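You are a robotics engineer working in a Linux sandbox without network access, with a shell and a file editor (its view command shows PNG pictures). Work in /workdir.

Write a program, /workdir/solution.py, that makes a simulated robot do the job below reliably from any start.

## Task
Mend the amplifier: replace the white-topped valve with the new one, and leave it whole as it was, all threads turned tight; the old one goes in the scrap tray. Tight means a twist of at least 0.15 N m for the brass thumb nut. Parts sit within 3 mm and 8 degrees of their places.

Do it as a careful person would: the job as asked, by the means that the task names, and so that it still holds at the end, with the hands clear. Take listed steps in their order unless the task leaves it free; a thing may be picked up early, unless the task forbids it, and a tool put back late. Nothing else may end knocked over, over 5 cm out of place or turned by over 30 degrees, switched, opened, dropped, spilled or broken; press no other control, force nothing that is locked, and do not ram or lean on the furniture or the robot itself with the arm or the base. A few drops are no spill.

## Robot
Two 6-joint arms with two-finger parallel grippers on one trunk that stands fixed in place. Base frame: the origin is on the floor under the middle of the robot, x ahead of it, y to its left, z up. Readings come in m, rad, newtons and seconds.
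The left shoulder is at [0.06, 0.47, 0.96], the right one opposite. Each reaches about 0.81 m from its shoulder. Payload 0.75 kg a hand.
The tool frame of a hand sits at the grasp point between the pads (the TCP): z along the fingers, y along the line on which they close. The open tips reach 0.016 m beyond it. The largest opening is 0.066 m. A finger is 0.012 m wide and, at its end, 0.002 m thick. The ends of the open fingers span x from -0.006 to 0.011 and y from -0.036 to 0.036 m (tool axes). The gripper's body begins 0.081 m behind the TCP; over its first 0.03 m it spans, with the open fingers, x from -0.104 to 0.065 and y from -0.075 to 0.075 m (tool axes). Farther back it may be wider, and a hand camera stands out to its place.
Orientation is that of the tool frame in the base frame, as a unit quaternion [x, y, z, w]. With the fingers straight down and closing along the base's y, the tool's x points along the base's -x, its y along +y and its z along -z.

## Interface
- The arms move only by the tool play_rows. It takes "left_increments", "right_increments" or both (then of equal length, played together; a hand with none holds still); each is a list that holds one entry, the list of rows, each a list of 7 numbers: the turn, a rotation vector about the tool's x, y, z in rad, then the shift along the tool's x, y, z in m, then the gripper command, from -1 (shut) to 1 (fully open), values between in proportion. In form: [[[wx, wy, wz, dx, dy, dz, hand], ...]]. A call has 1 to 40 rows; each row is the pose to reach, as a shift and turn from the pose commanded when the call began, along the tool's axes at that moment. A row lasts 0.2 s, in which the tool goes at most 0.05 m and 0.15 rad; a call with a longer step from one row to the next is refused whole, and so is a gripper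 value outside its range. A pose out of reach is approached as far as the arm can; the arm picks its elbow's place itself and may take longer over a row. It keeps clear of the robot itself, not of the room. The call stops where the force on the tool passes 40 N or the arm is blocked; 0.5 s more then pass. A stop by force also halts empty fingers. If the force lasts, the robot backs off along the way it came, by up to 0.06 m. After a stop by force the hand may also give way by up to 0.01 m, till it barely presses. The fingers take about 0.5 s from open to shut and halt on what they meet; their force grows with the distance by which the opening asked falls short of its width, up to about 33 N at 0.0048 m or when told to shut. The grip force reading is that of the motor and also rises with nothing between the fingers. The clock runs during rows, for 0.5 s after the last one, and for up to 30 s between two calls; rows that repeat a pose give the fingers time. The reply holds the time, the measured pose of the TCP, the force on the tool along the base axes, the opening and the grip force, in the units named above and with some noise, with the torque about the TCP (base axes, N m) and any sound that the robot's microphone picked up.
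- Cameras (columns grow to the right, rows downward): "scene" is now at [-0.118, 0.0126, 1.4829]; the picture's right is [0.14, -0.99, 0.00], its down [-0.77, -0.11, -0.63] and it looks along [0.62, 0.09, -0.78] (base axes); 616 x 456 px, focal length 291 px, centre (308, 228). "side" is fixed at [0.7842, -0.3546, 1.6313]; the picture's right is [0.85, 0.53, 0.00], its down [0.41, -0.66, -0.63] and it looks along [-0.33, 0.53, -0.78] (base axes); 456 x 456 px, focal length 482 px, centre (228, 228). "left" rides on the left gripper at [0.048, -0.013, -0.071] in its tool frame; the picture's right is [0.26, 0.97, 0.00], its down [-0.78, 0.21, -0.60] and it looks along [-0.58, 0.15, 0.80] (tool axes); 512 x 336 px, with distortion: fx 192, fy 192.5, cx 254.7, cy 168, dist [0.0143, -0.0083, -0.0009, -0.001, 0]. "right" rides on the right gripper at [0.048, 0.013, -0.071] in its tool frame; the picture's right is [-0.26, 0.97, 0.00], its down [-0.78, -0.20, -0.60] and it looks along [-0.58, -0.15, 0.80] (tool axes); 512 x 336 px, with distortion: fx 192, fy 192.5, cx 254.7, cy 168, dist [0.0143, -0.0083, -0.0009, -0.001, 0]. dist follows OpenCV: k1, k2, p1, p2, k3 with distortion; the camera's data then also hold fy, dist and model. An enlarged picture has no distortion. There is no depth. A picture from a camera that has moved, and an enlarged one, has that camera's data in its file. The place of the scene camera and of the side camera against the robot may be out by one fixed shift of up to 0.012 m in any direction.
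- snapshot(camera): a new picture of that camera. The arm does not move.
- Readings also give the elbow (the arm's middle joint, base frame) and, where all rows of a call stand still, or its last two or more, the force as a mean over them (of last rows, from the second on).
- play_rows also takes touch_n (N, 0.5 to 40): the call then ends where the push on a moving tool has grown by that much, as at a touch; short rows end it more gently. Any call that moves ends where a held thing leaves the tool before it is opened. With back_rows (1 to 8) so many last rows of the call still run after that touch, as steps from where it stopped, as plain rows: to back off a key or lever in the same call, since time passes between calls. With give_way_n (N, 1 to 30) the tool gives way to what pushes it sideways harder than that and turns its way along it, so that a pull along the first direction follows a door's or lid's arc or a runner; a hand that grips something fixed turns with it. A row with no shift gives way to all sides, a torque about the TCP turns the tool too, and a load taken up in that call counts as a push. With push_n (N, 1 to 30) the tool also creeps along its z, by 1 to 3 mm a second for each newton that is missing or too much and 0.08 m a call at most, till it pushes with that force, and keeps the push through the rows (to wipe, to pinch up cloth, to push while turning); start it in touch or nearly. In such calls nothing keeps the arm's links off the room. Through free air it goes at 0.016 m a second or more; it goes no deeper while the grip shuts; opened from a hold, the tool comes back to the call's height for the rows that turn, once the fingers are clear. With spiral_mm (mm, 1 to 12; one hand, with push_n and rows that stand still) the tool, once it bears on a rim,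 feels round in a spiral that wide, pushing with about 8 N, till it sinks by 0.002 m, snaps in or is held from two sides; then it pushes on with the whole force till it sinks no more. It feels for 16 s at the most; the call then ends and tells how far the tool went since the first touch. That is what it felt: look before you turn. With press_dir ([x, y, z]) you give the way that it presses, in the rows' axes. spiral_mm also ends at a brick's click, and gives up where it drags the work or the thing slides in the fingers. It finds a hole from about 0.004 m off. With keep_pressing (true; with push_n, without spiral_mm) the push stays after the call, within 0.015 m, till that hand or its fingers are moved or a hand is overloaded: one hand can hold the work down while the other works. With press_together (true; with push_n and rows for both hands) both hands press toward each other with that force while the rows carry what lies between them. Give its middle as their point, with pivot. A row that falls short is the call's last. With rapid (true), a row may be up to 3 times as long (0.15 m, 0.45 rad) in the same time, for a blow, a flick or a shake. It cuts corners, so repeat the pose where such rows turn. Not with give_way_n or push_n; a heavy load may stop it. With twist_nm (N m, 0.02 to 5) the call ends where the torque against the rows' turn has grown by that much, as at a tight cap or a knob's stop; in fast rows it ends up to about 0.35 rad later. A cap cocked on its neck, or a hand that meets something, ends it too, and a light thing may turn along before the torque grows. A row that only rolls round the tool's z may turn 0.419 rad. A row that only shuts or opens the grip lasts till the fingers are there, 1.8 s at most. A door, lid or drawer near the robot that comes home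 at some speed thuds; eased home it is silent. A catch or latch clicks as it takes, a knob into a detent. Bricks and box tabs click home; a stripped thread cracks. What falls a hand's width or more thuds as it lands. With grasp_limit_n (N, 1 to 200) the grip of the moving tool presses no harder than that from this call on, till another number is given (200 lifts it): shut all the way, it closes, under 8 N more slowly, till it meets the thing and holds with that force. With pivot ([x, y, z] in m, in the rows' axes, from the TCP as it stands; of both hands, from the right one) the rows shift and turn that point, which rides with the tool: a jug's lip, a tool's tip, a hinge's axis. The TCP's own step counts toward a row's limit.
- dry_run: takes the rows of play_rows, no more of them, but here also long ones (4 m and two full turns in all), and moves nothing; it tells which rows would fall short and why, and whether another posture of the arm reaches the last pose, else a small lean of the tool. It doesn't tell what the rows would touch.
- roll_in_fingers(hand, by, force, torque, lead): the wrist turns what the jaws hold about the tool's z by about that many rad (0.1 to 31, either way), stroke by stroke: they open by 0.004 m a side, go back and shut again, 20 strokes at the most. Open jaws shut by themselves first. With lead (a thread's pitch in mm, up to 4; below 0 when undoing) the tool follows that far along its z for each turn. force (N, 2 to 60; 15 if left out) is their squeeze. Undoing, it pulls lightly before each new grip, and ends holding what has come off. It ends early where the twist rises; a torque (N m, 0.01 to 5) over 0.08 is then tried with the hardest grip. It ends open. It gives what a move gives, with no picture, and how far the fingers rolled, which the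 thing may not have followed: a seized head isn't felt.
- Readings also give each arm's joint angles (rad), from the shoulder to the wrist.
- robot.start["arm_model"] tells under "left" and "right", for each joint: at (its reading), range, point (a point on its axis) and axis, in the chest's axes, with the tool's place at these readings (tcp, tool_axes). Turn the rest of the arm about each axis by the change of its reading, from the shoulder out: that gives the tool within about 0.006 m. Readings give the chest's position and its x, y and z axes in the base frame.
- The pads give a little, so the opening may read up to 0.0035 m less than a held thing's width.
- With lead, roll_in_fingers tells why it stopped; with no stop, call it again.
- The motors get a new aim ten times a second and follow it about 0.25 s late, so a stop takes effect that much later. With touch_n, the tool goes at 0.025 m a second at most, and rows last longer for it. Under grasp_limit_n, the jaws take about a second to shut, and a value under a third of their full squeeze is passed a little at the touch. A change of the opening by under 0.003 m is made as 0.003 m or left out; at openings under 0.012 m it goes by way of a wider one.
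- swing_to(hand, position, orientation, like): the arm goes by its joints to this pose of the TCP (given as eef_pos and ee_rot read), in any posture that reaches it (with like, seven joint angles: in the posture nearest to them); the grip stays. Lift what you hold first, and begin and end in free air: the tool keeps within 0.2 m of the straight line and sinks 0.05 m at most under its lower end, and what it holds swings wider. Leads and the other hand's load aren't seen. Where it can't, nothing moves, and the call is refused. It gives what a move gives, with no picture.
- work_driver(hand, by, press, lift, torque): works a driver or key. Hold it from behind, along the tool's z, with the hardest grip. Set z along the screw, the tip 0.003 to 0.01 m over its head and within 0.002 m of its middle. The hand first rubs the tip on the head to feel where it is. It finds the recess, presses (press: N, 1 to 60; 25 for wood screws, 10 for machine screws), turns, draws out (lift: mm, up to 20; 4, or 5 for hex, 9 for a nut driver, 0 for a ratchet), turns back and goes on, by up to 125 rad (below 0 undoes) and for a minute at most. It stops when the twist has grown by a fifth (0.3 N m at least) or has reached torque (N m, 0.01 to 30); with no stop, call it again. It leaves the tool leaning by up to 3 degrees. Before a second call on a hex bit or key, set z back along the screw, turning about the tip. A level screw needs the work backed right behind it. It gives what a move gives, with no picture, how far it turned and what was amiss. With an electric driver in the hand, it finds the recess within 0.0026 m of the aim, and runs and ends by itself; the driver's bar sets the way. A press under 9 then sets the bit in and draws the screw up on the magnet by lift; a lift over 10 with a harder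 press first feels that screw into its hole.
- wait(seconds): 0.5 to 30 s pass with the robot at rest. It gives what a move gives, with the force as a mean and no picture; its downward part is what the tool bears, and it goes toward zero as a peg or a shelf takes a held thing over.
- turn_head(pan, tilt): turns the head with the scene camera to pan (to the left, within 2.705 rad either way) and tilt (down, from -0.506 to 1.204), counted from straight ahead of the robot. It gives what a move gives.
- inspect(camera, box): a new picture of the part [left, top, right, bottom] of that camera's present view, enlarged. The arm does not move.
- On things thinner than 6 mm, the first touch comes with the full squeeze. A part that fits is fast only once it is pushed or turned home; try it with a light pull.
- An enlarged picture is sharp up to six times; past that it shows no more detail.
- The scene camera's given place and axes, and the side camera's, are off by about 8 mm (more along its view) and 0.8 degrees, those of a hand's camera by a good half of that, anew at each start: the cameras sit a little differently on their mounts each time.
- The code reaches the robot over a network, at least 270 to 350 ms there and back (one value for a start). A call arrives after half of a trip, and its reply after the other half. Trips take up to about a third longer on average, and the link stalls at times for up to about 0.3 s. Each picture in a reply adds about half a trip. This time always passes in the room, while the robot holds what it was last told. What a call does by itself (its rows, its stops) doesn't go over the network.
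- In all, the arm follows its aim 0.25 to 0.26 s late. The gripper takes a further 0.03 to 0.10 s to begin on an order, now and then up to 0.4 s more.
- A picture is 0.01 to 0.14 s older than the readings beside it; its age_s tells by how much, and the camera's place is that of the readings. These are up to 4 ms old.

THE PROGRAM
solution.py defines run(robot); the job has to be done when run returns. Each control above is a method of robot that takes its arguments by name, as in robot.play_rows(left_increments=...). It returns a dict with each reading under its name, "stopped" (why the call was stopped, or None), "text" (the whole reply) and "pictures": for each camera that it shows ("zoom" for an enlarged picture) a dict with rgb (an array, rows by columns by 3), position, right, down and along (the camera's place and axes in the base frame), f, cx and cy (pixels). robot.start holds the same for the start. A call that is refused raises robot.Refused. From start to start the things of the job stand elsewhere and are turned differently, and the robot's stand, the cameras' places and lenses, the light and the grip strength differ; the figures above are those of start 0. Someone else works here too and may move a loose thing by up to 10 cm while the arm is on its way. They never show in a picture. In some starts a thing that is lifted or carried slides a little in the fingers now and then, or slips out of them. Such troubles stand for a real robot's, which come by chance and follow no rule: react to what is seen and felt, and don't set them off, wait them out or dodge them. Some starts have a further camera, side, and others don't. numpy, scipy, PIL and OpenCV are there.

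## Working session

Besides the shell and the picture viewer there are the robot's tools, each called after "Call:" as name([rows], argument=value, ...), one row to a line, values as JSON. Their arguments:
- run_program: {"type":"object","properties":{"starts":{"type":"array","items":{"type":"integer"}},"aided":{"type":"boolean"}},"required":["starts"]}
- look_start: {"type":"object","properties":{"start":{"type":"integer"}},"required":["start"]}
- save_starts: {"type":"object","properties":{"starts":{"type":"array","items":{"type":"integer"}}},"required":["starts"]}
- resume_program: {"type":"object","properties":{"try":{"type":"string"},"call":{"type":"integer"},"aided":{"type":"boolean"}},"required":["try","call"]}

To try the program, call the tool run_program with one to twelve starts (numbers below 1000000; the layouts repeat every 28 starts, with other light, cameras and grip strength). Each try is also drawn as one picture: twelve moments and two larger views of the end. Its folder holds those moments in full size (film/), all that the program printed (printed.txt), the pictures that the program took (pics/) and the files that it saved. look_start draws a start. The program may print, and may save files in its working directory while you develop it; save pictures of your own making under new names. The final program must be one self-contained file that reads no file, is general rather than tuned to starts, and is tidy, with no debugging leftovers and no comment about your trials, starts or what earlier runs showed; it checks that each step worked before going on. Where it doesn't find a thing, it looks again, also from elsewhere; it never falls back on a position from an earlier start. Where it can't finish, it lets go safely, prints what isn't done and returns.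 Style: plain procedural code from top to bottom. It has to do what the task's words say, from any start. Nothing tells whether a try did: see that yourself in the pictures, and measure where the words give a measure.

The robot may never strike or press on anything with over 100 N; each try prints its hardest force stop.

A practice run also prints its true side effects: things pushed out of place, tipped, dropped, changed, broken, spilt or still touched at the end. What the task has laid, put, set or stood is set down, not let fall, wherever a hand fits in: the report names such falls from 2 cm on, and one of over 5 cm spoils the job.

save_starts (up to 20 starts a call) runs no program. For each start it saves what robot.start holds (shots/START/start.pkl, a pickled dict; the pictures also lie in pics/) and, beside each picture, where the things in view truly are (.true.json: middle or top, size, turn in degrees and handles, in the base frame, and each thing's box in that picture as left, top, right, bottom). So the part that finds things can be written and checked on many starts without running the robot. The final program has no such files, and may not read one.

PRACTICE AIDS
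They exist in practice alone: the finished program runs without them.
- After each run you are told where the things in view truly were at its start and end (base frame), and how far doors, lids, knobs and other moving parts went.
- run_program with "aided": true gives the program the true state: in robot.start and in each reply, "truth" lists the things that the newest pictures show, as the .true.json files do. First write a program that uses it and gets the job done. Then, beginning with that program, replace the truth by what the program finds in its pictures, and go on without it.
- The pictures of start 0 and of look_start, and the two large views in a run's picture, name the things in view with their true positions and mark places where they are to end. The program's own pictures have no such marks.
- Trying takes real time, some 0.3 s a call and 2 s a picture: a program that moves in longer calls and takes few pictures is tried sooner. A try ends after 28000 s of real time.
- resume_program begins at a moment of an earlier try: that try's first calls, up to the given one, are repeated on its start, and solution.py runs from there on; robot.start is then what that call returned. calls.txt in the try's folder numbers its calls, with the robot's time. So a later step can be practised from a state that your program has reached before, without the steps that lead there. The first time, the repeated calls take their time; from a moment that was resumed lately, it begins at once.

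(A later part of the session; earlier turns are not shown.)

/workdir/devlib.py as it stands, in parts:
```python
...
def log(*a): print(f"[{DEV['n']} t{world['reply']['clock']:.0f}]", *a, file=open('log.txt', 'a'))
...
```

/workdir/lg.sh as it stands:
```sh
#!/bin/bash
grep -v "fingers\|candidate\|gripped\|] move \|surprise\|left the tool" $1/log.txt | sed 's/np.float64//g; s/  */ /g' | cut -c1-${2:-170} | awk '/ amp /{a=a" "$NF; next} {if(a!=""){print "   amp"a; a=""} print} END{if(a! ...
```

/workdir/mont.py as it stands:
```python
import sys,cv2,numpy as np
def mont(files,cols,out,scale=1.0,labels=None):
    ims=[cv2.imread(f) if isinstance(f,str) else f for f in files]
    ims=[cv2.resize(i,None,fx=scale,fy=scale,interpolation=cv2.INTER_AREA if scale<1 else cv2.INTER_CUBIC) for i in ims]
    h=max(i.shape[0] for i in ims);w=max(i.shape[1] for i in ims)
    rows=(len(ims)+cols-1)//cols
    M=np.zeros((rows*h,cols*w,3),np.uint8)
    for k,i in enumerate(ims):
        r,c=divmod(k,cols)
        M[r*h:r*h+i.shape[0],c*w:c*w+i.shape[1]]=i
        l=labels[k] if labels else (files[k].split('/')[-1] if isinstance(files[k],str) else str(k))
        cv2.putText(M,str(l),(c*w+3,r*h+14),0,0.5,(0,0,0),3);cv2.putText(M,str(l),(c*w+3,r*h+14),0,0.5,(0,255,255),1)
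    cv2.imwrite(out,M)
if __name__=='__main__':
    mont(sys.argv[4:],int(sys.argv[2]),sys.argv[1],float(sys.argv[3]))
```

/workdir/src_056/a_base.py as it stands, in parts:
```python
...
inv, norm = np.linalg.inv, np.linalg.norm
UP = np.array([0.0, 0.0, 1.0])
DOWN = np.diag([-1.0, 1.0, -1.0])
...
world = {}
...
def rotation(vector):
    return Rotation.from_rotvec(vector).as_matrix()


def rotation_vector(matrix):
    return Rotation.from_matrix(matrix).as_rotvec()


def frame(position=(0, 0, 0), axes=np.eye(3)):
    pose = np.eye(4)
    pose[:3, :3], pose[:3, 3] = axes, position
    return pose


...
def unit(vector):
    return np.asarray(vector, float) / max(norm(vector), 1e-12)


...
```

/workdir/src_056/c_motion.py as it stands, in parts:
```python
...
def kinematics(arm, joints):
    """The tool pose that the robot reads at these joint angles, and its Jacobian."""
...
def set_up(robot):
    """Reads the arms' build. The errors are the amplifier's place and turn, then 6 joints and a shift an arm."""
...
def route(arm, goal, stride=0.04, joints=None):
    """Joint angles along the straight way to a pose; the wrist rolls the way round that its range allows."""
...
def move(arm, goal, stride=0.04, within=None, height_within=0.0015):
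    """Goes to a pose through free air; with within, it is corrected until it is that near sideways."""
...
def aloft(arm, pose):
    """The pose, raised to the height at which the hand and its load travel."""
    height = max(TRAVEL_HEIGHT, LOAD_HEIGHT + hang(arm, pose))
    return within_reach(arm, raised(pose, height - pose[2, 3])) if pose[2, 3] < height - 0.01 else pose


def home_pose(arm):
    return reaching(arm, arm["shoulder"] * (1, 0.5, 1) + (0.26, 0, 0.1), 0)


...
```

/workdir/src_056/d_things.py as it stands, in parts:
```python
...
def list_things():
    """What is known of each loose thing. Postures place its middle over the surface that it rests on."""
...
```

Call:
run_program(starts=[100,105,110,115])

```text
start 100: the program ran to its end; ended at 1614 s after 853 calls; force stops 0; side effects: none; picture: runs/056_start100/film.png
truly, at the start (base frame, m): retainer bar middle [0.48, 0.19, 0.928], turned -90.0 degrees; valve middle [0.48, 0.222, 0.882], turned -90.0 degrees; valve middle [0.59, -0.055, 0.807], turned 109.0 degrees; brass thumb nut middle [0.48, 0.275, 0.939], turned -90.0 degrees; brass thumb nut middle [0.48, 0.105, 0.939], turned -90.0 degrees; white-topped valve middle [0.48, 0.158, 0.882], turned -90.0 degrees; scrap top [0.45, -0.02, 0.796], turned -90.0 degrees; scrap tray middle [0.45, -0.02, 0.807], turned -90.0 degrees; amplifier chassis middle [0.514, 0.19, 0.865], turned -90.0 degrees; service work board middle [0.51, 0.18, 0.793], turned -90.0 degrees
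truly, at the end (base frame, m): retainer bar middle [0.479, 0.191, 0.928], turned -90.0 degrees; valve middle [0.48, 0.223, 0.882], turned -90.0 degrees; valve middle [0.48, 0.159, 0.882], turned 161.0 degrees; brass thumb nut middle [0.48, 0.276, 0.939], turned -158.0 degrees; brass thumb nut middle [0.48, 0.106, 0.939], turned -82.0 degrees; white-topped valve middle [0.452, -0.017, 0.811], turned 0.0 degrees; scrap top [0.451, -0.02, 0.796], turned -90.0 degrees; amplifier chassis middle [0.514, 0.19, 0.865], turned -90.0 degrees; job sheet middle [0.5, -0.315, 0.781], its own corners [[0.415, -0.282, 0.78], [0.441, -0.384, 0.781], [0.584, -0.348, 0.78], [0.559, -0.246, 0.78]], 100% lying open; service work board middle [0.51, 0.18, 0.793], turned -90.0 degrees
truly, parts that move: guitar blend knob turns from 0 (shut) to 300 (open) degrees: 300 at the start, 300 to 300 on the way, 300 at the end; guitar tone knob turns from 0 (shut) to 300 (open) degrees: 300 at the start, 300 to 300 on the way, 300 at the end; case carrying handle turns from 0 (shut) to 90 (open) degrees: 0 at the start, 0 to 0 on the way, 0 at the end
The right nut stands firm against 0.36 N m.
The left nut stands firm against 0.38 N m.
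The right nut stands firm against 0.29 N m.
The left nut stands firm against 0.46 N m.
The amplifier is mended.

start 105: the program ran to its end; ended at 759 s after 369 calls; force stops 0; side effects: none; picture: runs/056_start105/film.png
truly, at the start (base frame, m): retainer bar middle [0.43, 0.09, 0.928], turned -90.0 degrees; valve middle [0.43, 0.122, 0.882], turned -90.0 degrees; valve middle [0.572, -0.16, 0.806], turned -36.0 degrees; brass thumb nut middle [0.43, 0.175, 0.939], turned -90.0 degrees; brass thumb nut middle [0.43, 0.005, 0.939], turned -90.0 degrees; white-topped valve middle [0.43, 0.058, 0.882], turned -90.0 degrees; scrap top [0.379, -0.098, 0.796], turned 6.0 degrees; scrap tray middle [0.379, -0.098, 0.807], turned 6.0 degrees; amplifier chassis middle [0.464, 0.09, 0.865], turned -90.0 degrees; service work board middle [0.46, 0.08, 0.793], turned -90.0 degrees
truly, at the end (base frame, m): retainer bar middle [0.473, 0.286, 0.81], turned 1.0 degrees; valve middle [0.43, 0.122, 0.882], turned -90.0 degrees; valve middle [0.575, -0.16, 0.805], turned -37.0 degrees; brass thumb nut middle [0.523, 0.288, 0.799], turned -158.0 degrees; brass thumb nut middle [0.418, 0.286, 0.799], turned 23.0 degrees; white-topped valve middle [0.422, -0.243, 0.795], turned -90.0 degrees; scrap top [0.379, -0.098, 0.796], turned 6.0 degrees; job sheet middle [0.45, -0.415, 0.781], its own corners [[0.366, -0.382, 0.78], [0.391, -0.484, 0.781], [0.534, -0.448, 0.78], [0.509, -0.346, 0.78]], 100% lying open; scrap tray middle [0.379, -0.098, 0.807], turned 6.0 degrees; amplifier chassis middle [0.464, 0.09, 0.865], turned -90.0 degrees; amplifier leaflet middle [0.477, 0.614, 0.913], turned -92.0 degrees; service work board middle [0.46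, 0.08, 0.793], turned -90.0 degrees
truly, parts that move: guitar blend knob turns from 0 (shut) to 300 (open) degrees: 300 at the start, 300 to 300 on the way, 300 at the end; guitar tone knob turns from 0 (shut) to 300 (open) degrees: 300 at the start, 300 to 300 on the way, 300 at the end
scrap the old valve: the right arm finds no way to get there
scrap the old valve: the right arm finds no way to get there
scrap the old valve: the right arm finds no way to get there
scrap the old valve: the right arm finds no way to get there
scrap the old valve: the right arm finds no way to get there
Not done: scrap the old valve, fit the new valve, put on the bar, put on the right nut, put on the left nut, go over the right nut again, go over the left nut again

start 110: the program ran to its end; ended at 1236 s after 696 calls; force stops 1, the hardest at 40 N; side effects: none; picture: runs/056_start110/film.png
truly, at the start (base frame, m): retainer bar middle [0.38, 0.14, 0.928], turned -90.0 degrees; valve middle [0.38, 0.172, 0.882], turned -90.0 degrees; valve middle [0.569, -0.07, 0.795], turned 171.0 degrees; brass thumb nut middle [0.38, 0.225, 0.939], turned -90.0 degrees; brass thumb nut middle [0.38, 0.055, 0.939], turned -90.0 degrees; white-topped valve middle [0.38, 0.108, 0.882], turned -90.0 degrees; scrap top [0.35, -0.07, 0.796], turned -90.0 degrees; amplifier chassis middle [0.414, 0.14, 0.865], turned -90.0 degrees; scrap tray middle [0.35, -0.07, 0.807], turned -90.0 degrees; service work board middle [0.41, 0.13, 0.793], turned -90.0 degrees; cavity cover middle [0.703, 0.19, 0.932], turned -90.0 degrees; lithium cell middle [0.6, -0.23, 0.819], turned -10.0 degrees
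truly, at the end (base frame, m): retainer bar middle [0.38, 0.138, 0.928], turned -90.0 degrees; valve middle [0.38, 0.171, 0.882], turned -90.0 degrees; valve middle [0.38, 0.107, 0.882], turned -1.0 degrees; brass thumb nut middle [0.379, 0.224, 0.939], turned -173.0 degrees; brass thumb nut middle [0.38, 0.054, 0.939], turned -142.0 degrees; white-topped valve middle [0.355, -0.067, 0.812], turned 1.0 degrees; scrap top [0.35, -0.07, 0.796], turned -90.0 degrees; amplifier chassis middle [0.414, 0.139, 0.865], turned -90.0 degrees; job sheet middle [0.4, -0.365, 0.781], its own corners [[0.316, -0.332, 0.78], [0.341, -0.434, 0.781], [0.484, -0.398, 0.78], [0.459, -0.296, 0.78]], 100% lying open; service work board middle [0.41, 0.13, 0.793], turned -90.0 degrees; scrap tray middle [0.35, -0.07, 0.807], turned -90.0 degrees; lithium cell middle [0.6, -0.29, 0.819], turned 30.0 degrees; mixing cup middle [0.57, -0.4, 0.808], turned -90.0 degrees; lithium cell middle [0.6, -0.23, 0.819], turned -10.0 degrees; amplifier leaflet middle [0.398, 0.674, 0.913], turned -89.0 degrees
truly, parts that move: test button slides from 0 (shut) to 2 (open) mm: -0 at the start, -0 to -0 on the way, -0 at the end; guitar blend knob turns from 0 (shut) to 300 (open) degrees: 300 at the start, 300 to 300 on the way, 300 at the end; guitar tone knob turns from 0 (shut) to 300 (open) degrees: 300 at the start, 300 to 300 on the way, 300 at the end; case carrying handle turns from 0 (shut) to 90 (open) degrees: 0 at the start, 0 to 0 on the way, 0 at the end
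The right nut stands firm against 0.36 N m.
The left nut stands firm against 0.46 N m.
The right nut stands firm against 0.52 N m.
The left nut stands firm against 0.43 N m.
The amplifier is mended.

start 115: the program ran to its end; ended at 903 s after 533 calls; force stops 0; side effects: none; picture: runs/056_start115/film.png
truly, at the start (base frame, m): retainer bar middle [0.33, 0.09, 0.928], turned -90.0 degrees; valve middle [0.33, 0.122, 0.882], turned -90.0 degrees; valve middle [0.503, -0.137, 0.795], turned 13.0 degrees; brass thumb nut middle [0.33, 0.175, 0.939], turned -90.0 degrees; brass thumb nut middle [0.33, 0.005, 0.939], turned -90.0 degrees; white-topped valve middle [0.33, 0.058, 0.882], turned -90.0 degrees; scrap top [0.341, -0.164, 0.796], turned 88.0 degrees; amplifier chassis middle [0.364, 0.09, 0.865], turned -90.0 degrees; scrap tray middle [0.341, -0.164, 0.807], turned 88.0 degrees; service work board middle [0.36, 0.08, 0.793], turned -90.0 degrees; lithium cell middle [0.55, -0.28, 0.819], turned -10.0 degrees; cavity cover middle [0.653, 0.14, 0.932], turned -90.0 degrees; yellow guitar plug middle [0.559, -0.175, 0.787], turned 64.0 degrees; job sheet middle [0.35, -0.415, 0.781], its own corners [[0.265, -0.382, 0.78], [0.291, -0.484, 0.781], [0.434, -0.448, 0.78], [0.409, -0.346, 0.78]], 100% lying open
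truly, at the end (base frame, m): retainer bar middle [0.33, 0.091, 0.928], turned -90.0 degrees; valve middle [0.33, 0.122, 0.882], turned -90.0 degrees; valve middle [0.33, 0.058, 0.882], turned -73.0 degrees; brass thumb nut middle [0.426, 0.287, 0.799], turned -157.0 degrees; brass thumb nut middle [0.336, 0.303, 0.804], turned -87.0 degrees; white-topped valve middle [0.338, -0.161, 0.811], turned -2.0 degrees; scrap top [0.341, -0.164, 0.796], turned 88.0 degrees; scrap tray middle [0.341, -0.164, 0.807], turned 88.0 degrees; job sheet middle [0.35, -0.415, 0.781], its own corners [[0.265, -0.382, 0.78], [0.291, -0.484, 0.781], [0.434, -0.448, 0.78], [0.409, -0.346, 0.78]], 100% lying open; amplifier chassis middle [0.364, 0.09, 0.865], turned -90.0 degrees; lithium cell middle [0.55, -0.28, 0.819], turned -10.0 degrees; lithium cell middle [0.55, -0.34, 0.819], turned 30.0 degrees; mixing cup middle [0.52, -0.45, 0.808], turned -90.0 degrees; service work board middle [0.36, 0.08, 0.793], turned -90.0 degrees; amplifier leaflet middle [0.347, 0.627, 0.913], turned -86.0 degrees; truss rod wrench middle [0.551, 0.429, 0.8], turned -8.0 degrees
truly, parts that move: case carrying handle turns from 0 (shut) to 90 (open) degrees: 0 at the start, 0 to 0 on the way, 0 at the end; guitar blend knob turns from 0 (shut) to 300 (open) degrees: 300 at the start, 300 to 300 on the way, 300 at the end; guitar tone knob turns from 0 (shut) to 300 (open) degrees: 300 at the start, 300 to 300 on the way, 300 at the end
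put on the right nut: the nut slipped out of the fingers
put on the right nut: the left arm was stopped: out of reach
put on the right nut: the left arm was stopped: out of reach
put on the right nut: the left arm was stopped: out of reach
put on the right nut: the left arm was stopped: out of reach
Not done: put on the right nut, put on the left nut, go over the right nut again, go over the left nut again
```

```bash
cd /workdir && md5sum solution.py && ls runs/056_start105 runs/056_start115 && ls runs/056_start105/pics | tail -8 && tail -45 runs/056_start105/calls.txt | cut -c1-160
```

```text
6bf784e6bfe16265d1ca0e5138ca2c2a  solution.py
runs/056_start105:
calls.txt
film
film.png
pics
printed.txt
solution.py

runs/056_start115:
calls.txt
film
film.png
pics
printed.txt
solution.py
392_zoom.json
392_zoom.png
394_zoom.json
394_zoom.png
401_zoom.json
401_zoom.png
405_zoom.json
405_zoom.png
325 665.0 s inspect
326 667.1 s play_rows
327 667.4 s inspect
328 669.5 s play_rows
329 670.7 s play_rows
330 672.0 s play_rows
331 673.8 s play_rows
332 676.3 s play_rows
333 677.8 s play_rows
334 678.2 s inspect
335 680.5 s play_rows
336 685.2 s play_rows
337 686.6 s play_rows
338 687.0 s inspect
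339 688.7 s play_rows
340 693.5 s play_rows
341 693.9 s inspect
342 699.1 s play_rows
343 699.4 s inspect
344 704.9 s play_rows
345 705.3 s inspect
346 710.8 s play_rows
347 712.6 s play_rows
348 714.2 s play_rows
349 716.3 s play_rows
350 719.4 s play_rows
351 719.7 s inspect
352 724.7 s play_rows
353 729.0 s play_rows
354 731.2 s play_rows
355 731.6 s inspect
356 736.8 s play_rows
357 739.5 s play_rows
358 742.4 s play_rows
359 744.0 s play_rows
360 745.3 s play_rows
361 746.5 s play_rows
362 747.8 s play_rows
363 749.1 s play_rows
364 750.4 s play_rows
365 751.9 s play_rows
366 753.3 s play_rows
367 755.0 s play_rows
368 757.0 s play_rows
369 759.1 s play_rows
```

View /workdir/runs/056_start105/film.png

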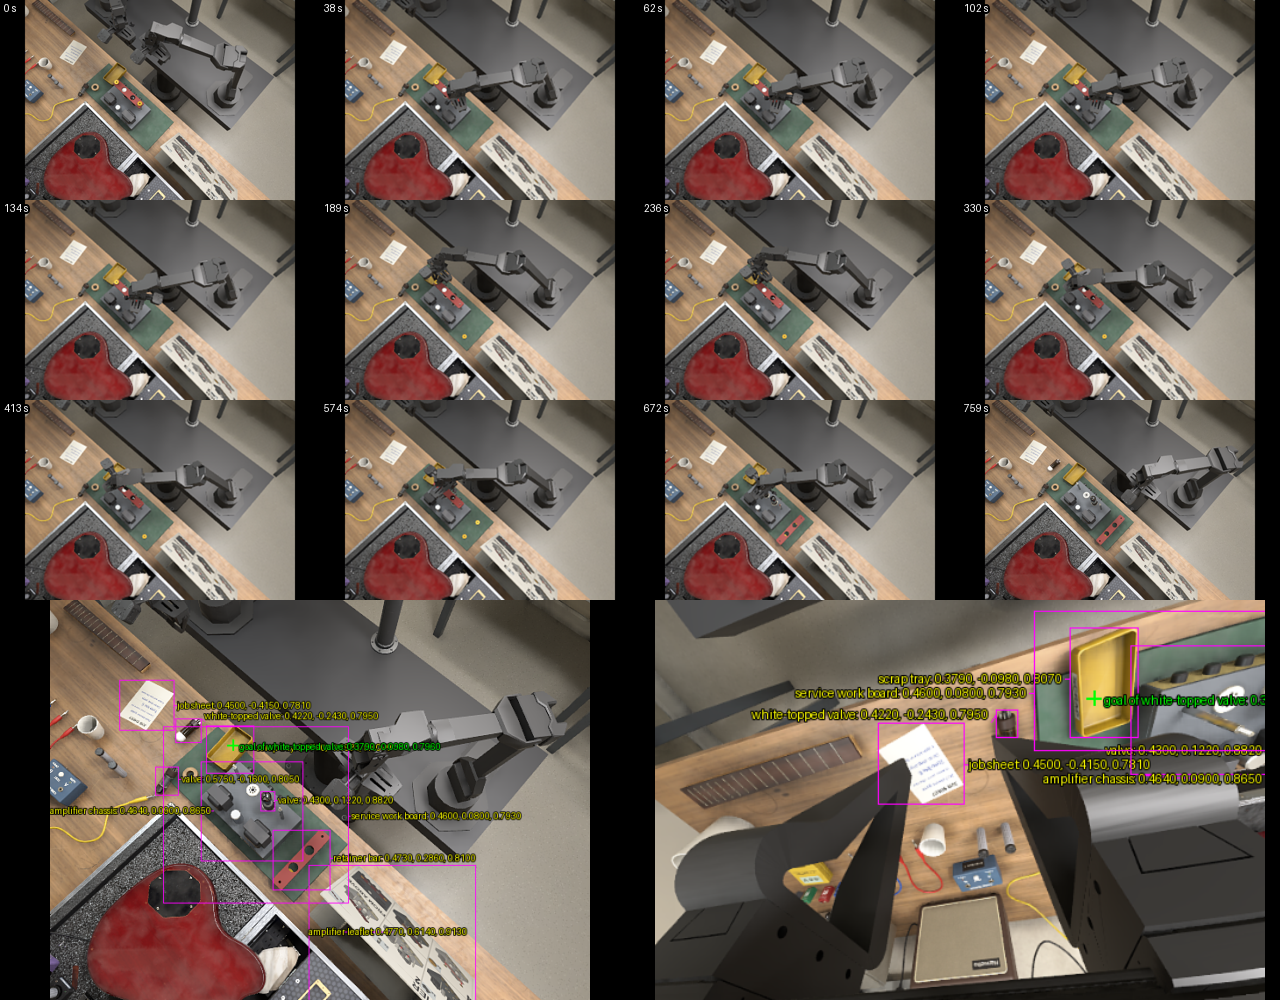

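View /workdir/runs/056_start115/film.png

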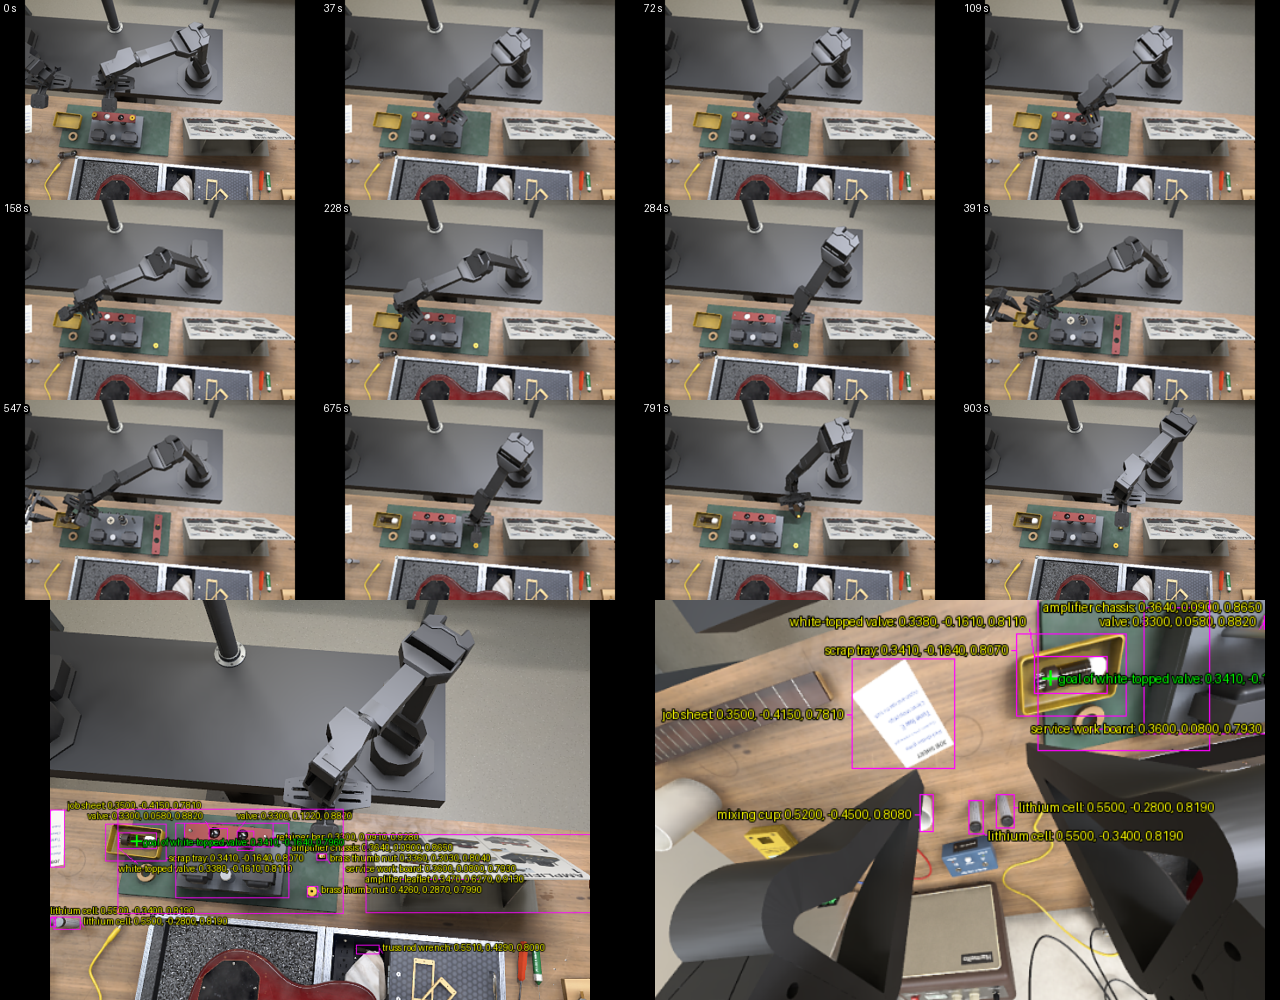

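```bash
cd /workdir && python3 mont.py v/m.png 3 1.0 runs/056_start105/pics/394_zoom.png runs/056_start105/pics/401_zoom.png runs/056_start105/pics/405_zoom.png && cat runs/056_start105/pics/405_zoom.json | head -c 600; echo; awk '$1>=395' runs/056_start115/calls.txt | awk '{printf "%s:%s ", $1, substr($4,1,1)}'; python3 build.py dev
```

```text
{"position": [0.296, -0.0974, 0.9703], "right": [0.1668, 0.9858, 0.0212], "down": [0.8223, -0.1509, 0.5486], "along": [0.544, -0.0741, -0.8358], "f": 385.0, "cx": 243.8, "cy": 218.7, "age_s": 0.032}
395:p 396:p 397:i 398:p 399:p 400:p 401:p 402:i 403:p 404:i 405:p 406:p 407:p 408:p 409:p 410:p 411:p 412:p 413:i 414:p 415:p 416:i 417:p 418:p 419:p 420:p 421:p 422:p 423:p 424:p 425:i 426:p 427:i 428:p 429:p 430:p 431:p 432:p 433:p 434:i 435:p 436:p 437:i 438:p 439:p 440:p 441:p 442:p 443:p 444:p 445:p 446:p 447:i 448:p 449:p 450:p 451:p 452:p 453:p 454:p 455:p 456:p 457:p 458:p 459:p 460:p 461:p 462:p 463:p 464:p 465:p 466:p 467:p 468:p 469:p 470:p 471:p 472:p 473:p 474:p 475:p 476:p 477:p 478:p 479:p 480:p 481:p 482:p 483:p 484:p 485:p 486:p 487:p 488:p 489:p 490:p 491:p 492:p 493:p 494:p 495:p 496:p 497:p 498:p 499:p 500:p 501:p 502:p 503:p 504:p 505:p 506:p 507:p 508:p 509:p 510:p 511:p 512:p 513:p 514:p 515:p 516:p 517:p 518:p 519:p 520:p 521:p 522:p 523:p 524:p 525:p 526:p 527:p 528:p 529:p 530:p 531:p 532:p 533:p 
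```

View /workdir/v/m.png

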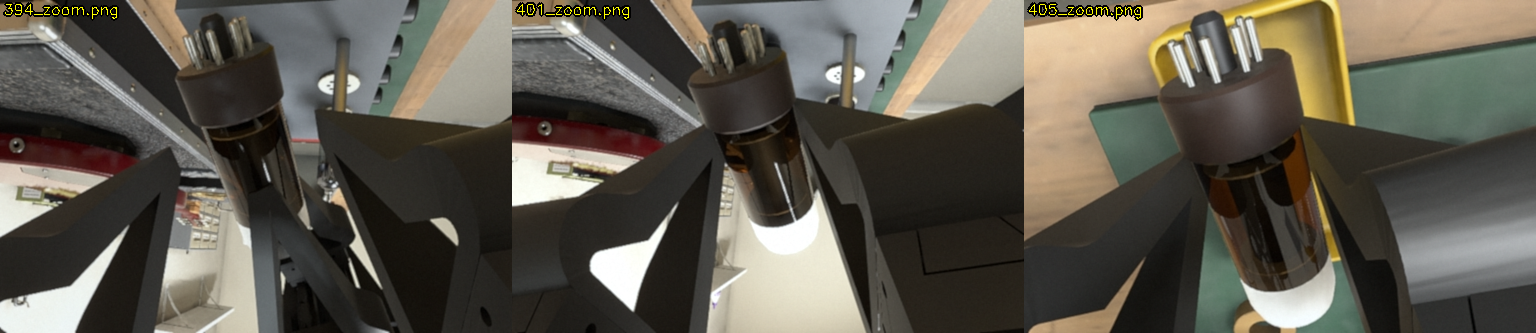

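Call:
run_program(starts=[105,115], aided=true)

```text
start 105: the program ran to its end; ended at 737 s after 360 calls; force stops 0; side effects: none; picture: runs/057_start105/film.png
truly, at the start (base frame, m): retainer bar middle [0.43, 0.09, 0.928], turned -90.0 degrees; valve middle [0.43, 0.122, 0.882], turned -90.0 degrees; valve middle [0.572, -0.16, 0.806], turned -36.0 degrees; brass thumb nut middle [0.43, 0.175, 0.939], turned -90.0 degrees; brass thumb nut middle [0.43, 0.005, 0.939], turned -90.0 degrees; white-topped valve middle [0.43, 0.058, 0.882], turned -90.0 degrees; scrap top [0.379, -0.098, 0.796], turned 6.0 degrees; scrap tray middle [0.379, -0.098, 0.807], turned 6.0 degrees; amplifier chassis middle [0.464, 0.09, 0.865], turned -90.0 degrees; service work board middle [0.46, 0.08, 0.793], turned -90.0 degrees
truly, at the end (base frame, m): retainer bar middle [0.473, 0.289, 0.81], turned 0.0 degrees; valve middle [0.43, 0.122, 0.882], turned -90.0 degrees; valve middle [0.574, -0.16, 0.805], turned -37.0 degrees; brass thumb nut middle [0.523, 0.288, 0.799], turned -159.0 degrees; brass thumb nut middle [0.416, 0.287, 0.799], turned -68.0 degrees; white-topped valve middle [0.422, -0.241, 0.795], turned -106.0 degrees; scrap top [0.379, -0.098, 0.796], turned 6.0 degrees; job sheet middle [0.45, -0.415, 0.781], its own corners [[0.366, -0.382, 0.78], [0.391, -0.484, 0.781], [0.534, -0.448, 0.78], [0.509, -0.346, 0.78]], 100% lying open; scrap tray middle [0.379, -0.098, 0.807], turned 6.0 degrees; amplifier chassis middle [0.464, 0.09, 0.865], turned -90.0 degrees; amplifier leaflet middle [0.477, 0.614, 0.913], turned -92.0 degrees; service work board middle [0.46, 0.08, 0.793], turned -90.0 degrees
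truly, parts that move: guitar blend knob turns from 0 (shut) to 300 (open) degrees: 300 at the start, 300 to 300 on the way, 300 at the end; case carrying handle turns from 0 (shut) to 90 (open) degrees: 0 at the start, 0 to 0 on the way, 0 at the end; guitar tone knob turns from 0 (shut) to 300 (open) degrees: 300 at the start, 300 to 300 on the way, 300 at the end
scrap the old valve: the right arm finds no way to get there
scrap the old valve: the right arm finds no way to get there
scrap the old valve: the right arm finds no way to get there
scrap the old valve: the right arm finds no way to get there
scrap the old valve: the right arm finds no way to get there
Not done: scrap the old valve, fit the new valve, put on the bar, put on the right nut, put on the left nut, go over the right nut again, go over the left nut again

start 115: the program ran to its end; ended at 1182 s after 690 calls; force stops 0; side effects: none; picture: runs/057_start115/film.png
truly, at the start (base frame, m): retainer bar middle [0.33, 0.09, 0.928], turned -90.0 degrees; valve middle [0.33, 0.122, 0.882], turned -90.0 degrees; valve middle [0.503, -0.137, 0.795], turned 13.0 degrees; brass thumb nut middle [0.33, 0.175, 0.939], turned -90.0 degrees; brass thumb nut middle [0.33, 0.005, 0.939], turned -90.0 degrees; white-topped valve middle [0.33, 0.058, 0.882], turned -90.0 degrees; scrap top [0.341, -0.164, 0.796], turned 88.0 degrees; amplifier chassis middle [0.364, 0.09, 0.865], turned -90.0 degrees; scrap tray middle [0.341, -0.164, 0.807], turned 88.0 degrees; service work board middle [0.36, 0.08, 0.793], turned -90.0 degrees; lithium cell middle [0.55, -0.28, 0.819], turned -10.0 degrees; cavity cover middle [0.653, 0.14, 0.932], turned -90.0 degrees; yellow guitar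 plug middle [0.559, -0.175, 0.787], turned 64.0 degrees; job sheet middle [0.35, -0.415, 0.781], its own corners [[0.265, -0.382, 0.78], [0.291, -0.484, 0.781], [0.434, -0.448, 0.78], [0.409, -0.346, 0.78]], 100% lying open
truly, at the end (base frame, m): retainer bar middle [0.329, 0.092, 0.928], turned -91.0 degrees; valve middle [0.329, 0.123, 0.882], turned -91.0 degrees; valve middle [0.328, 0.059, 0.882], turned -75.0 degrees; brass thumb nut middle [0.33, 0.176, 0.939], turned -139.0 degrees; brass thumb nut middle [0.327, 0.006, 0.939], turned 157.0 degrees; white-topped valve middle [0.338, -0.16, 0.811], turned -1.0 degrees; scrap top [0.341, -0.163, 0.796], turned 88.0 degrees; scrap tray middle [0.341, -0.163, 0.807], turned 88.0 degrees; job sheet middle [0.35, -0.415, 0.781], its own corners [[0.265, -0.382, 0.78], [0.291, -0.484, 0.781], [0.434, -0.448, 0.78], [0.409, -0.346, 0.78]], 100% lying open; amplifier chassis middle [0.362, 0.091, 0.865], turned -91.0 degrees; lithium cell middle [0.55, -0.28, 0.819], turned -10.0 degrees; lithium cell middle [0.55, -0.34, 0.819], turned 30.0 degrees; mixing cup middle [0.52, -0.45, 0.808], turned -90.0 degrees; service work board middle [0.36, 0.08, 0.793], turned -90.0 degrees; amplifier leaflet middle [0.347, 0.627, 0.913], turned -86.0 degrees; truss rod wrench middle [0.551, 0.429, 0.8], turned -8.0 degrees
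truly, parts that move: case carrying handle turns from 0 (shut) to 90 (open) degrees: 0 at the start, 0 to 0 on the way, 0 at the end; guitar blend knob turns from 0 (shut) to 300 (open) degrees: 300 at the start, 300 to 300 on the way, 300 at the end; guitar tone knob turns from 0 (shut) to 300 (open) degrees: 300 at the start, 300 to 300 on the way, 300 at the end
The right nut stands firm against 0.51 N m.
The left nut stands firm against 0.38 N m.
The right nut stands firm against 0.50 N m.
The left nut stands firm against 0.42 N m.
The amplifier is mended.
```

```bash
cd /workdir; ./lg.sh runs/057_start105 200 | grep -v "CHECKPOINT" | sed 's/([-0-9.]*,[-0-9.]*)//g' | awk '/STEP scrap/{p=1} p' | head -50; ls runs/057_start105 | grep -i "tray\|^f03[0-9]\|^cp" | tr '\n' ' '
```

```text
[292 t601] STEP scrap the old valve
[295 t606] chose 0.0 lean 6.0 yaw 39.0 crowding {}
[298 t609] checked tray 0.78 [ 0.378 -0.097 0.82 ]
[299 t609] checked tray 0.86 [ 0.378 -0.097 0.82 ]
[299 t609] chose 0.0 lean 0.0 yaw 50.0 crowding {}
[302 t622] sight tray 0.96 [ 0.2 -1.2 1.1 -0.1 0. -0.1]
   amp 0.95 0.95
[309 t633] tops {-1: np.float32(0.95869267), 1: np.float32(0.36445227)}
   amp 0.96 0.94 0.84
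[323 t652] took old valve 0.0277
[324 t655] SAID left None :: heard: pop
[324 t655] pull 0.022 0.0209 [-1.4, 0.4, -7.4] pop
[326 t656] hold old valve 0.94 [ 0.8 0.3 -1.4 -0.5 -0.6 -1. ] at [13.3 -0.1 67.6] [-0.164 -0.004 -0.986]
[330 t665] hold old valve 0.91 [ 0.1 0. 0.9 0. 0.1 -0.4] at [13.5 -0.2 68.4] [-0.165 -0.002 -0.986]
[333 t672] sight old valve 0.81 [ 3.1 -0.6 -2.9 -1.5 1.7 -0.9]
[335 t678] sight old valve 0.84 [-0.3 0.2 -1.9 -0. 0.7 0.6]
[337 t684] sight old valve 0.79 [-0.3 -0.4 -1.1 0.4 0.4 0.9]
[339 t692] took old valve 0.0274
[343 t699] hold old valve 0.81 [ 1.6 0.9 0.4 3. -0.5 0. ] at [41.6 0. 5.5] [-1. 0.003 -0.007]
[343 t699] chose -0.07 lean 1.0 yaw 6.0 crowding {}
[347 t712] sight tray 0.88 [ 2.9 3.2 -29.1 3.5 -0.9 0. ]
[347 t712] TROUBLE scrap_old_valve the right arm finds no way to get there
[347 t712] STEP scrap the old valve
[347 t712] TROUBLE scrap_old_valve the right arm finds no way to get there
[347 t712] STEP scrap the old valve
[347 t712] TROUBLE scrap_old_valve the right arm finds no way to get there
[347 t712] STEP scrap the old valve
[347 t712] TROUBLE scrap_old_valve the right arm finds no way to get there
[347 t712] STEP scrap the old valve
[347 t712] TROUBLE scrap_old_valve the right arm finds no way to get there
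[347 t712] chose 1.07 lean 0.0 yaw -15.0 crowding {}
[355 t728] lags -0.7 -0.3 1.9 4.1 [-3.1, -2.7, 11.8]
cp_barheld.pkl cp_calibrate_the_cameras.pkl cp_find_the_amplifier.pkl cp_oldright.pkl cp_pulled.pkl cp_take_off_the_bar.pkl cp_take_off_the_left_nut.pkl cp_take_off_the_right_nut.pkl f0302_026.jpg f0306_027.jpg f0308_028.jpg f0314_029.jpg f0316_030.jpg f0320_031.jpg f0326_032.jpg f0330_033.jpg f0333_034.jpg f0335_035.jpg f0337_036.jpg f0343_037.jpg f0347_038.jpg k0298_tray.pkl k0299_tray.pkl k0302_tray.pkl k0347_tray.pkl 
```

```bash
cd /workdir && ./lg.sh runs/057_start115 200 | grep -v "CHECKPOINT" | sed 's/([-0-9.]*,[-0-9.]*)//g' | awk '/STEP put on the right/{p=1} /STEP put on the left/{p=0} p' | head -40; ls runs/056_start115/pics | tail -16 | tr '\n' ' '; awk '$1>=396 && $1<=470' runs/056_start115/calls.txt | awk '{printf "%s:%s:%s ", $1, $2, substr($4,1,1)}'; ls runs/056_start115/film
```

```text
[365 t657] STEP put on the right nut
[365 t657] chose 0.0 lean 1.0 yaw 0.0 crowding {}
[370 t665] sight nut 0.95 [ 0.1 -1.2 -0.5 -0.1 -0.1 0.2]
[373 t669] sight nut 0.95 [-0.4 0. 0.3 0.1 -0. -0.3]
[380 t678] lags (no touch) -0.6 0.3 -0.1 -0.9 -0.8 -0.5
[381 t680] took nut 0.0224
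[383 t682] hold nut 0.95 [-1. -0.4 -0.4 0.2 0.1 -0.1] at [3.8 0.1 4.7] [-0.016 -0.004 -1. ]
[383 t682] lean on nut [1. 1.]
   amp 0.98 1.0
[389 t692] hold nut 0.86 [ 0. -0. -0. 0. -0. -1.9] at [3.8 0.1 4.7] [-0.016 -0.002 -1. ]
[404 t713] lags -0.3 1.5 0.7 0.1 1.1 3.4 5.4 7.8 [10.1, -19.7, 10.7]
[404 t713] on stud [ 0.2 -0.1 5.8]
[409 t724] comes along? 21.0 0.0
[462 t829] free 26/34/1 20/34/7 13/34/5 7/34/9 1/34/10 -5/34/5 -11/34/5 -17/34/10 -23/34/8 -30/34/1 -36/34/5 -42/34/5 -49/34/4 -55/34/4 -61/34/7
[480 t854] free -63/38/2 -69/38/5 -76/38/4 -82/38/7 -88/38/9 -94/38/8 -100/38/5 -106/38/5 -113/38/6 -119/38/11 -125/38/4 -131/38/1 -138/38/3 -144/34/3 -150/34/6
[498 t879] free -150/38/7 -157/38/6 -163/38/6 -169/38/10 -175/38/12 179/38/22 174/38/32 174/38/21 174/34/17 174/31/11 174/24/5 172/20/31 168/20/38 164/20/50 161/24/52
[510 t897] firm 161/34/4 161/38/32 161/38/20 161/34/18 161/31/4 161/20/11 161/20/49 160/27/52 160/31/51
   amp 0.93 0.91
[516 t902] sight nut 0.9 [ 0. -0.9 -1. -0.1 -0.1 -1. ]
454_zoom.json 454_zoom.png 464_zoom.json 464_zoom.png 467_zoom.json 467_zoom.png 476_zoom.json 476_zoom.png 478_zoom.json 478_zoom.png 486_zoom.json 486_zoom.png 489_zoom.json 489_zoom.png 499_zoom.json 499_zoom.png 396:695.5:p 397:695.8:i 398:698.6:p 399:701.6:p 400:703.6:p 401:705.0:p 402:705.3:i 403:708.7:p 404:709.0:i 405:711.9:p 406:712.9:p 407:714.3:p 408:716.1:p 409:718.4:p 410:720.2:p 411:722.0:p 412:723.4:p 413:723.7:i 414:727.5:p 415:728.7:p 416:729.0:i 417:732.1:p 418:733.1:p 419:734.5:p 420:736.1:p 421:738.4:p 422:740.6:p 423:742.4:p 424:743.9:p 425:744.2:i 426:747.7:p 427:748.0:i 428:751.0:p 429:752.0:p 430:753.4:p 431:755.0:p 432:756.7:p 433:758.1:p 434:758.4:i 435:762.2:p 436:763.5:p 437:763.8:i 438:767.1:p 439:768.3:p 440:769.5:p 441:770.7:p 442:771.9:p 443:773.1:p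 444:774.3:p 445:776.1:p 446:777.9:p 447:778.2:i 448:783.0:p 449:788.2:p 450:790.8:p 451:792.0:p 452:793.0:p 453:796.9:p 454:798.5:p 455:801.1:p 456:802.3:p 457:803.3:p 458:806.1:p 459:807.4:p 460:808.6:p 461:809.8:p 462:811.0:p 463:812.2:p 464:813.4:p 465:814.6:p 466:815.8:p 467:817.0:p 468:818.2:p 469:819.4:p 470:820.6:p 00_0s.png
01_37s.png
02_72s.png
03_109s.png
04_158s.png
05_228s.png
06_284s.png
07_391s.png
08_547s.png
09_675s.png
10_791s.png
11_903s.png
```

```bash
cd /workdir && P=runs/056_start115/pics; python3 mont.py v/m.png 4 0.75 $(ls $P/*.png | tail -16) && python3 - <<'EOF'
import cv2
a=cv2.imread('/workdir/runs/056_start115/film/10_791s.png'); print(a.shape)
cv2.imwrite('/workdir/v/n.png', cv2.resize(a,None,fx=1.6,fy=1.6,interpolation=cv2.INTER_CUBIC))
EOF
grep -rh "out of reach" runs/0*/log.txt | grep -o "(row [0-9]*: [^;]*" | sed 's/row [0-9]*//' | sort | uniq -c; grep -l dry_run e*.py 2>/dev/null
```

```text
(400, 640, 3)
     24 (: joint 6 at its end (1 is at the shoulder)
      1 (: the arm is stretched
      3 (: the arm would meet the robot's body
```

View /workdir/v/m.png

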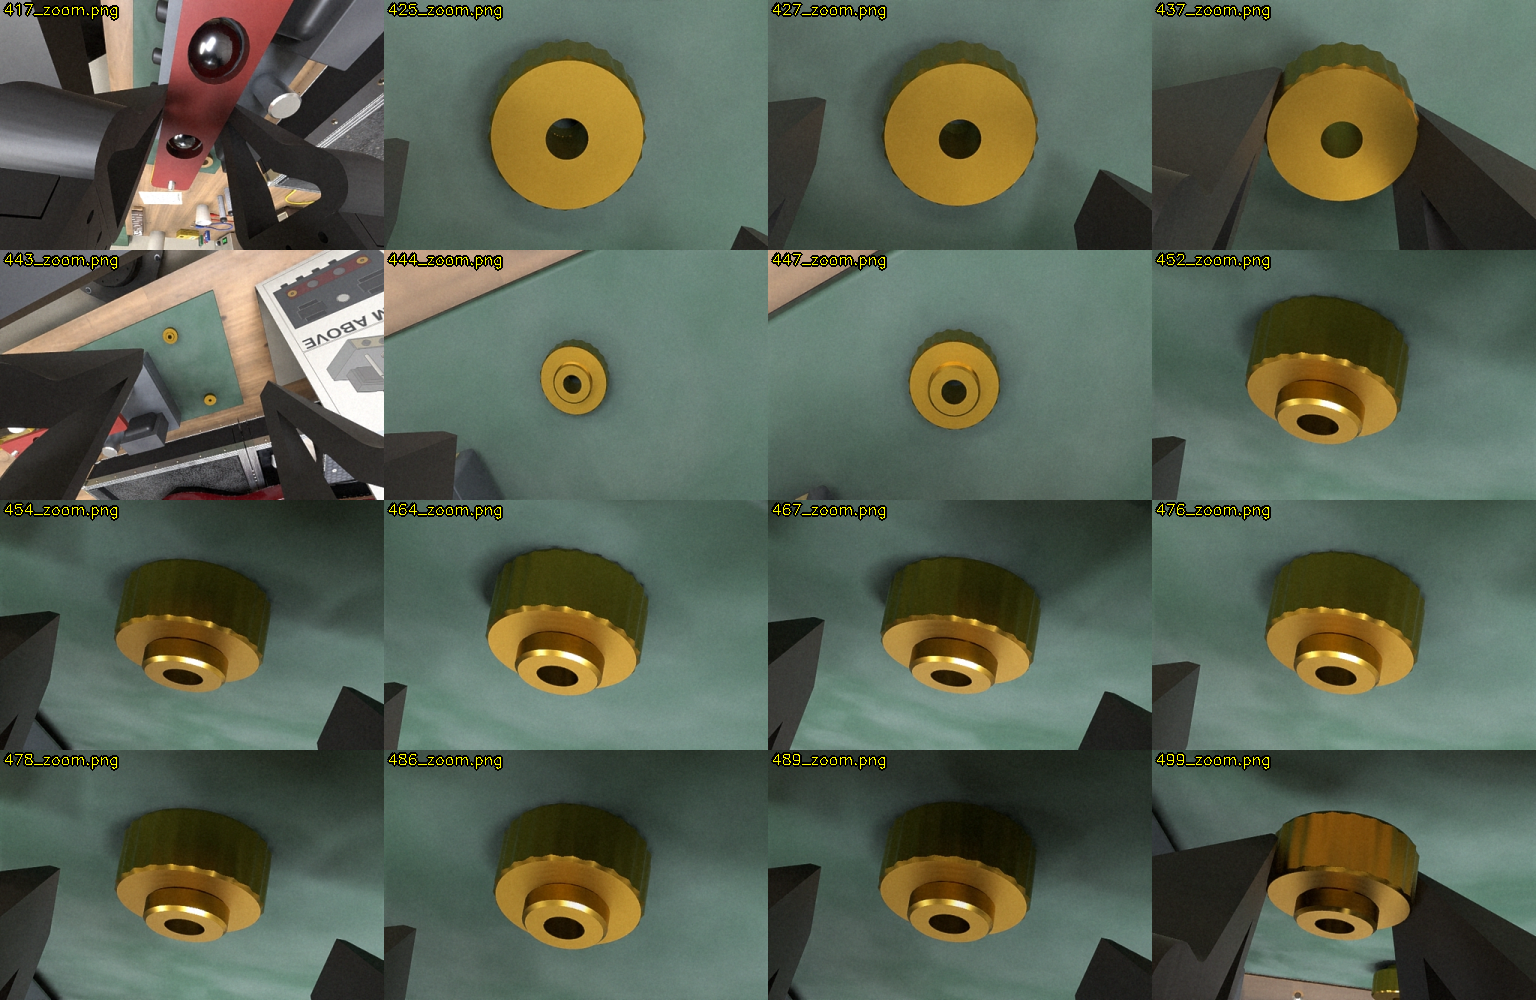

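View /workdir/v/n.png

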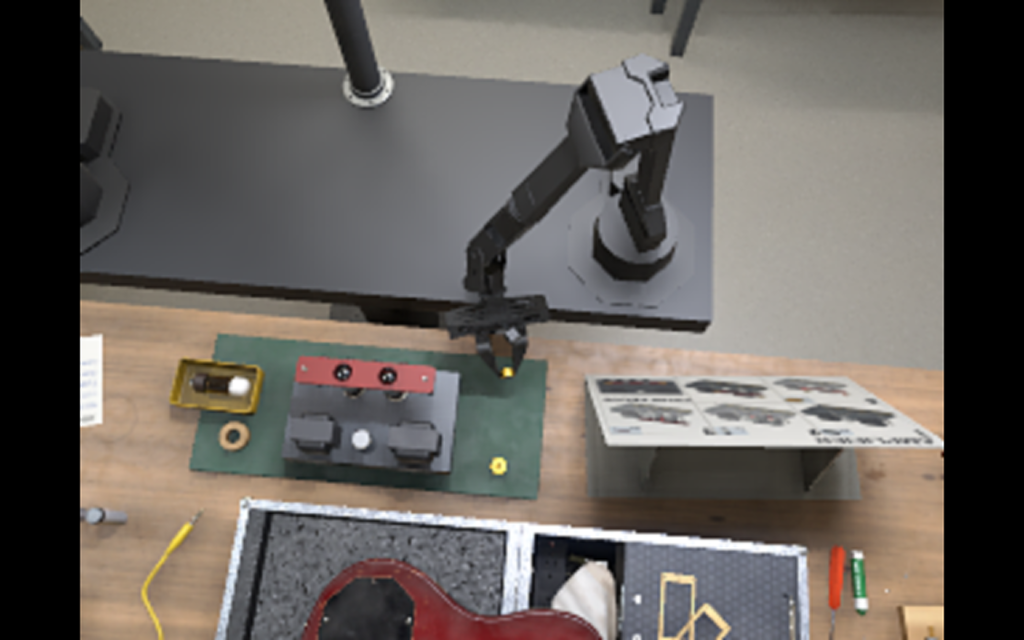

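```bash
cd /workdir && cat > e22.py <<'EOF'

def rows_to(arm, poses):
    rows, last = [], np.zeros(3)
    for aim in poses:
        step = inv(arm["aim"]) @ aim
        turn = rotation_vector(step[:3, :3])
        last = min((turn + unit(turn) * 2 * np.pi * k for k in (-1, 0, 1)), key=lambda v: norm(v - last))
        rows.append([float(value) for value in (*last, *step[:3, 3], arm["grip"])])
    return rows
def run(robot):
    import time
    set_up(robot); list_things()
    world['amplifier'] = frame((0.33, 0.09, 0.78))
    arm = world['left']
    move(arm, home_pose(arm))
    res = []
    for x in (0.29, 0.33, 0.37):
        for lean in (0.0, 0.4, 0.6, 0.75, 0.85):
            for yaw in (0.0, np.pi):
                # fingers lean away from the robot in both cases
                axes = rotation((0, -lean, 0)) @ rotation(UP * yaw) @ DOWN
                pose = frame((x, 0.287, 0.805), axes)
                try:
                    path = route(arm, aloft(arm, pose), 0.1); path = np.vstack([path, route(arm, pose, 0.05, path[-1])[1:]])
                except Trouble as t:
                    log(x, lean, round(yaw), 'own', t); continue
                aims = [kinematics(arm, q)[0] for q in path[1:]]
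                t0 = time.time()
                r = robot.dry_run(left_increments=[rows_to(arm, aims)])
                log(x, lean, round(yaw), len(aims), '%.1fs' % (time.time() - t0), r.get('clock'), repr(r['text'][:420]), r.get('stopped'))
    log(list(r.keys()))
EOF
python3 build.py e22.py
```

```text
(no output)
```

Call:
run_program(starts=[115], aided=true)

```text
start 115: the program ran to its end; ended at 11 s after 31 calls; force stops 0; side effects: none; picture: runs/058_start115/film.png
truly, at the start (base frame, m): retainer bar middle [0.33, 0.09, 0.928], turned -90.0 degrees; valve middle [0.33, 0.122, 0.882], turned -90.0 degrees; valve middle [0.503, -0.137, 0.795], turned 13.0 degrees; brass thumb nut middle [0.33, 0.175, 0.939], turned -90.0 degrees; brass thumb nut middle [0.33, 0.005, 0.939], turned -90.0 degrees; white-topped valve middle [0.33, 0.058, 0.882], turned -90.0 degrees; scrap top [0.341, -0.164, 0.796], turned 88.0 degrees; amplifier chassis middle [0.364, 0.09, 0.865], turned -90.0 degrees; scrap tray middle [0.341, -0.164, 0.807], turned 88.0 degrees; service work board middle [0.36, 0.08, 0.793], turned -90.0 degrees; lithium cell middle [0.55, -0.28, 0.819], turned -10.0 degrees; cavity cover middle [0.653, 0.14, 0.932], turned -90.0 degrees; yellow guitar plug middle [0.559, -0.175, 0.787], turned 64.0 degrees; job sheet middle [0.35, -0.415, 0.781], its own corners [[0.265, -0.382, 0.78], [0.291, -0.484, 0.781], [0.434, -0.448, 0.78], [0.409, -0.346, 0.78]], 100% lying open
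truly, at the end (base frame, m): retainer bar middle [0.33, 0.09, 0.928], turned -90.0 degrees; valve middle [0.33, 0.122, 0.882], turned -90.0 degrees; valve middle [0.503, -0.137, 0.795], turned 13.0 degrees; brass thumb nut middle [0.33, 0.175, 0.939], turned -90.0 degrees; brass thumb nut middle [0.33, 0.005, 0.939], turned -90.0 degrees; white-topped valve middle [0.33, 0.058, 0.882], turned -90.0 degrees; scrap top [0.341, -0.164, 0.796], turned 88.0 degrees; amplifier chassis middle [0.364, 0.09, 0.865], turned -90.0 degrees; scrap tray middle [0.341, -0.164, 0.807], turned 88.0 degrees; service work board middle [0.36, 0.08, 0.793], turned -90.0 degrees; cavity cover middle [0.653, 0.14, 0.932], turned -90.0 degrees; truss rod wrench middle [0.551, 0.429, 0.8], turned -8.0 degrees; dusting cloth middle [0.599, 0.442, 0.842], its own corners [[0.557, 0.438, 0.81], [0.604, 0.392, 0.838], [0.66, 0.46, 0.845], [0.602, 0.422, 0.843]], 66% lying open; polishing rag middle [0.631, 0.42, 0.843], its own corners [[0.559, 0.419, 0.843], [0.636, 0.388, 0.817], [0.691, 0.427, 0.822], [0.631, 0.425, 0.845]], 80% lying open; lithium cell middle [0.55, -0.28, 0.819], turned -10.0 degrees; yellow guitar plug middle [0.559, -0.175, 0.787], turned 64.0 degrees
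```

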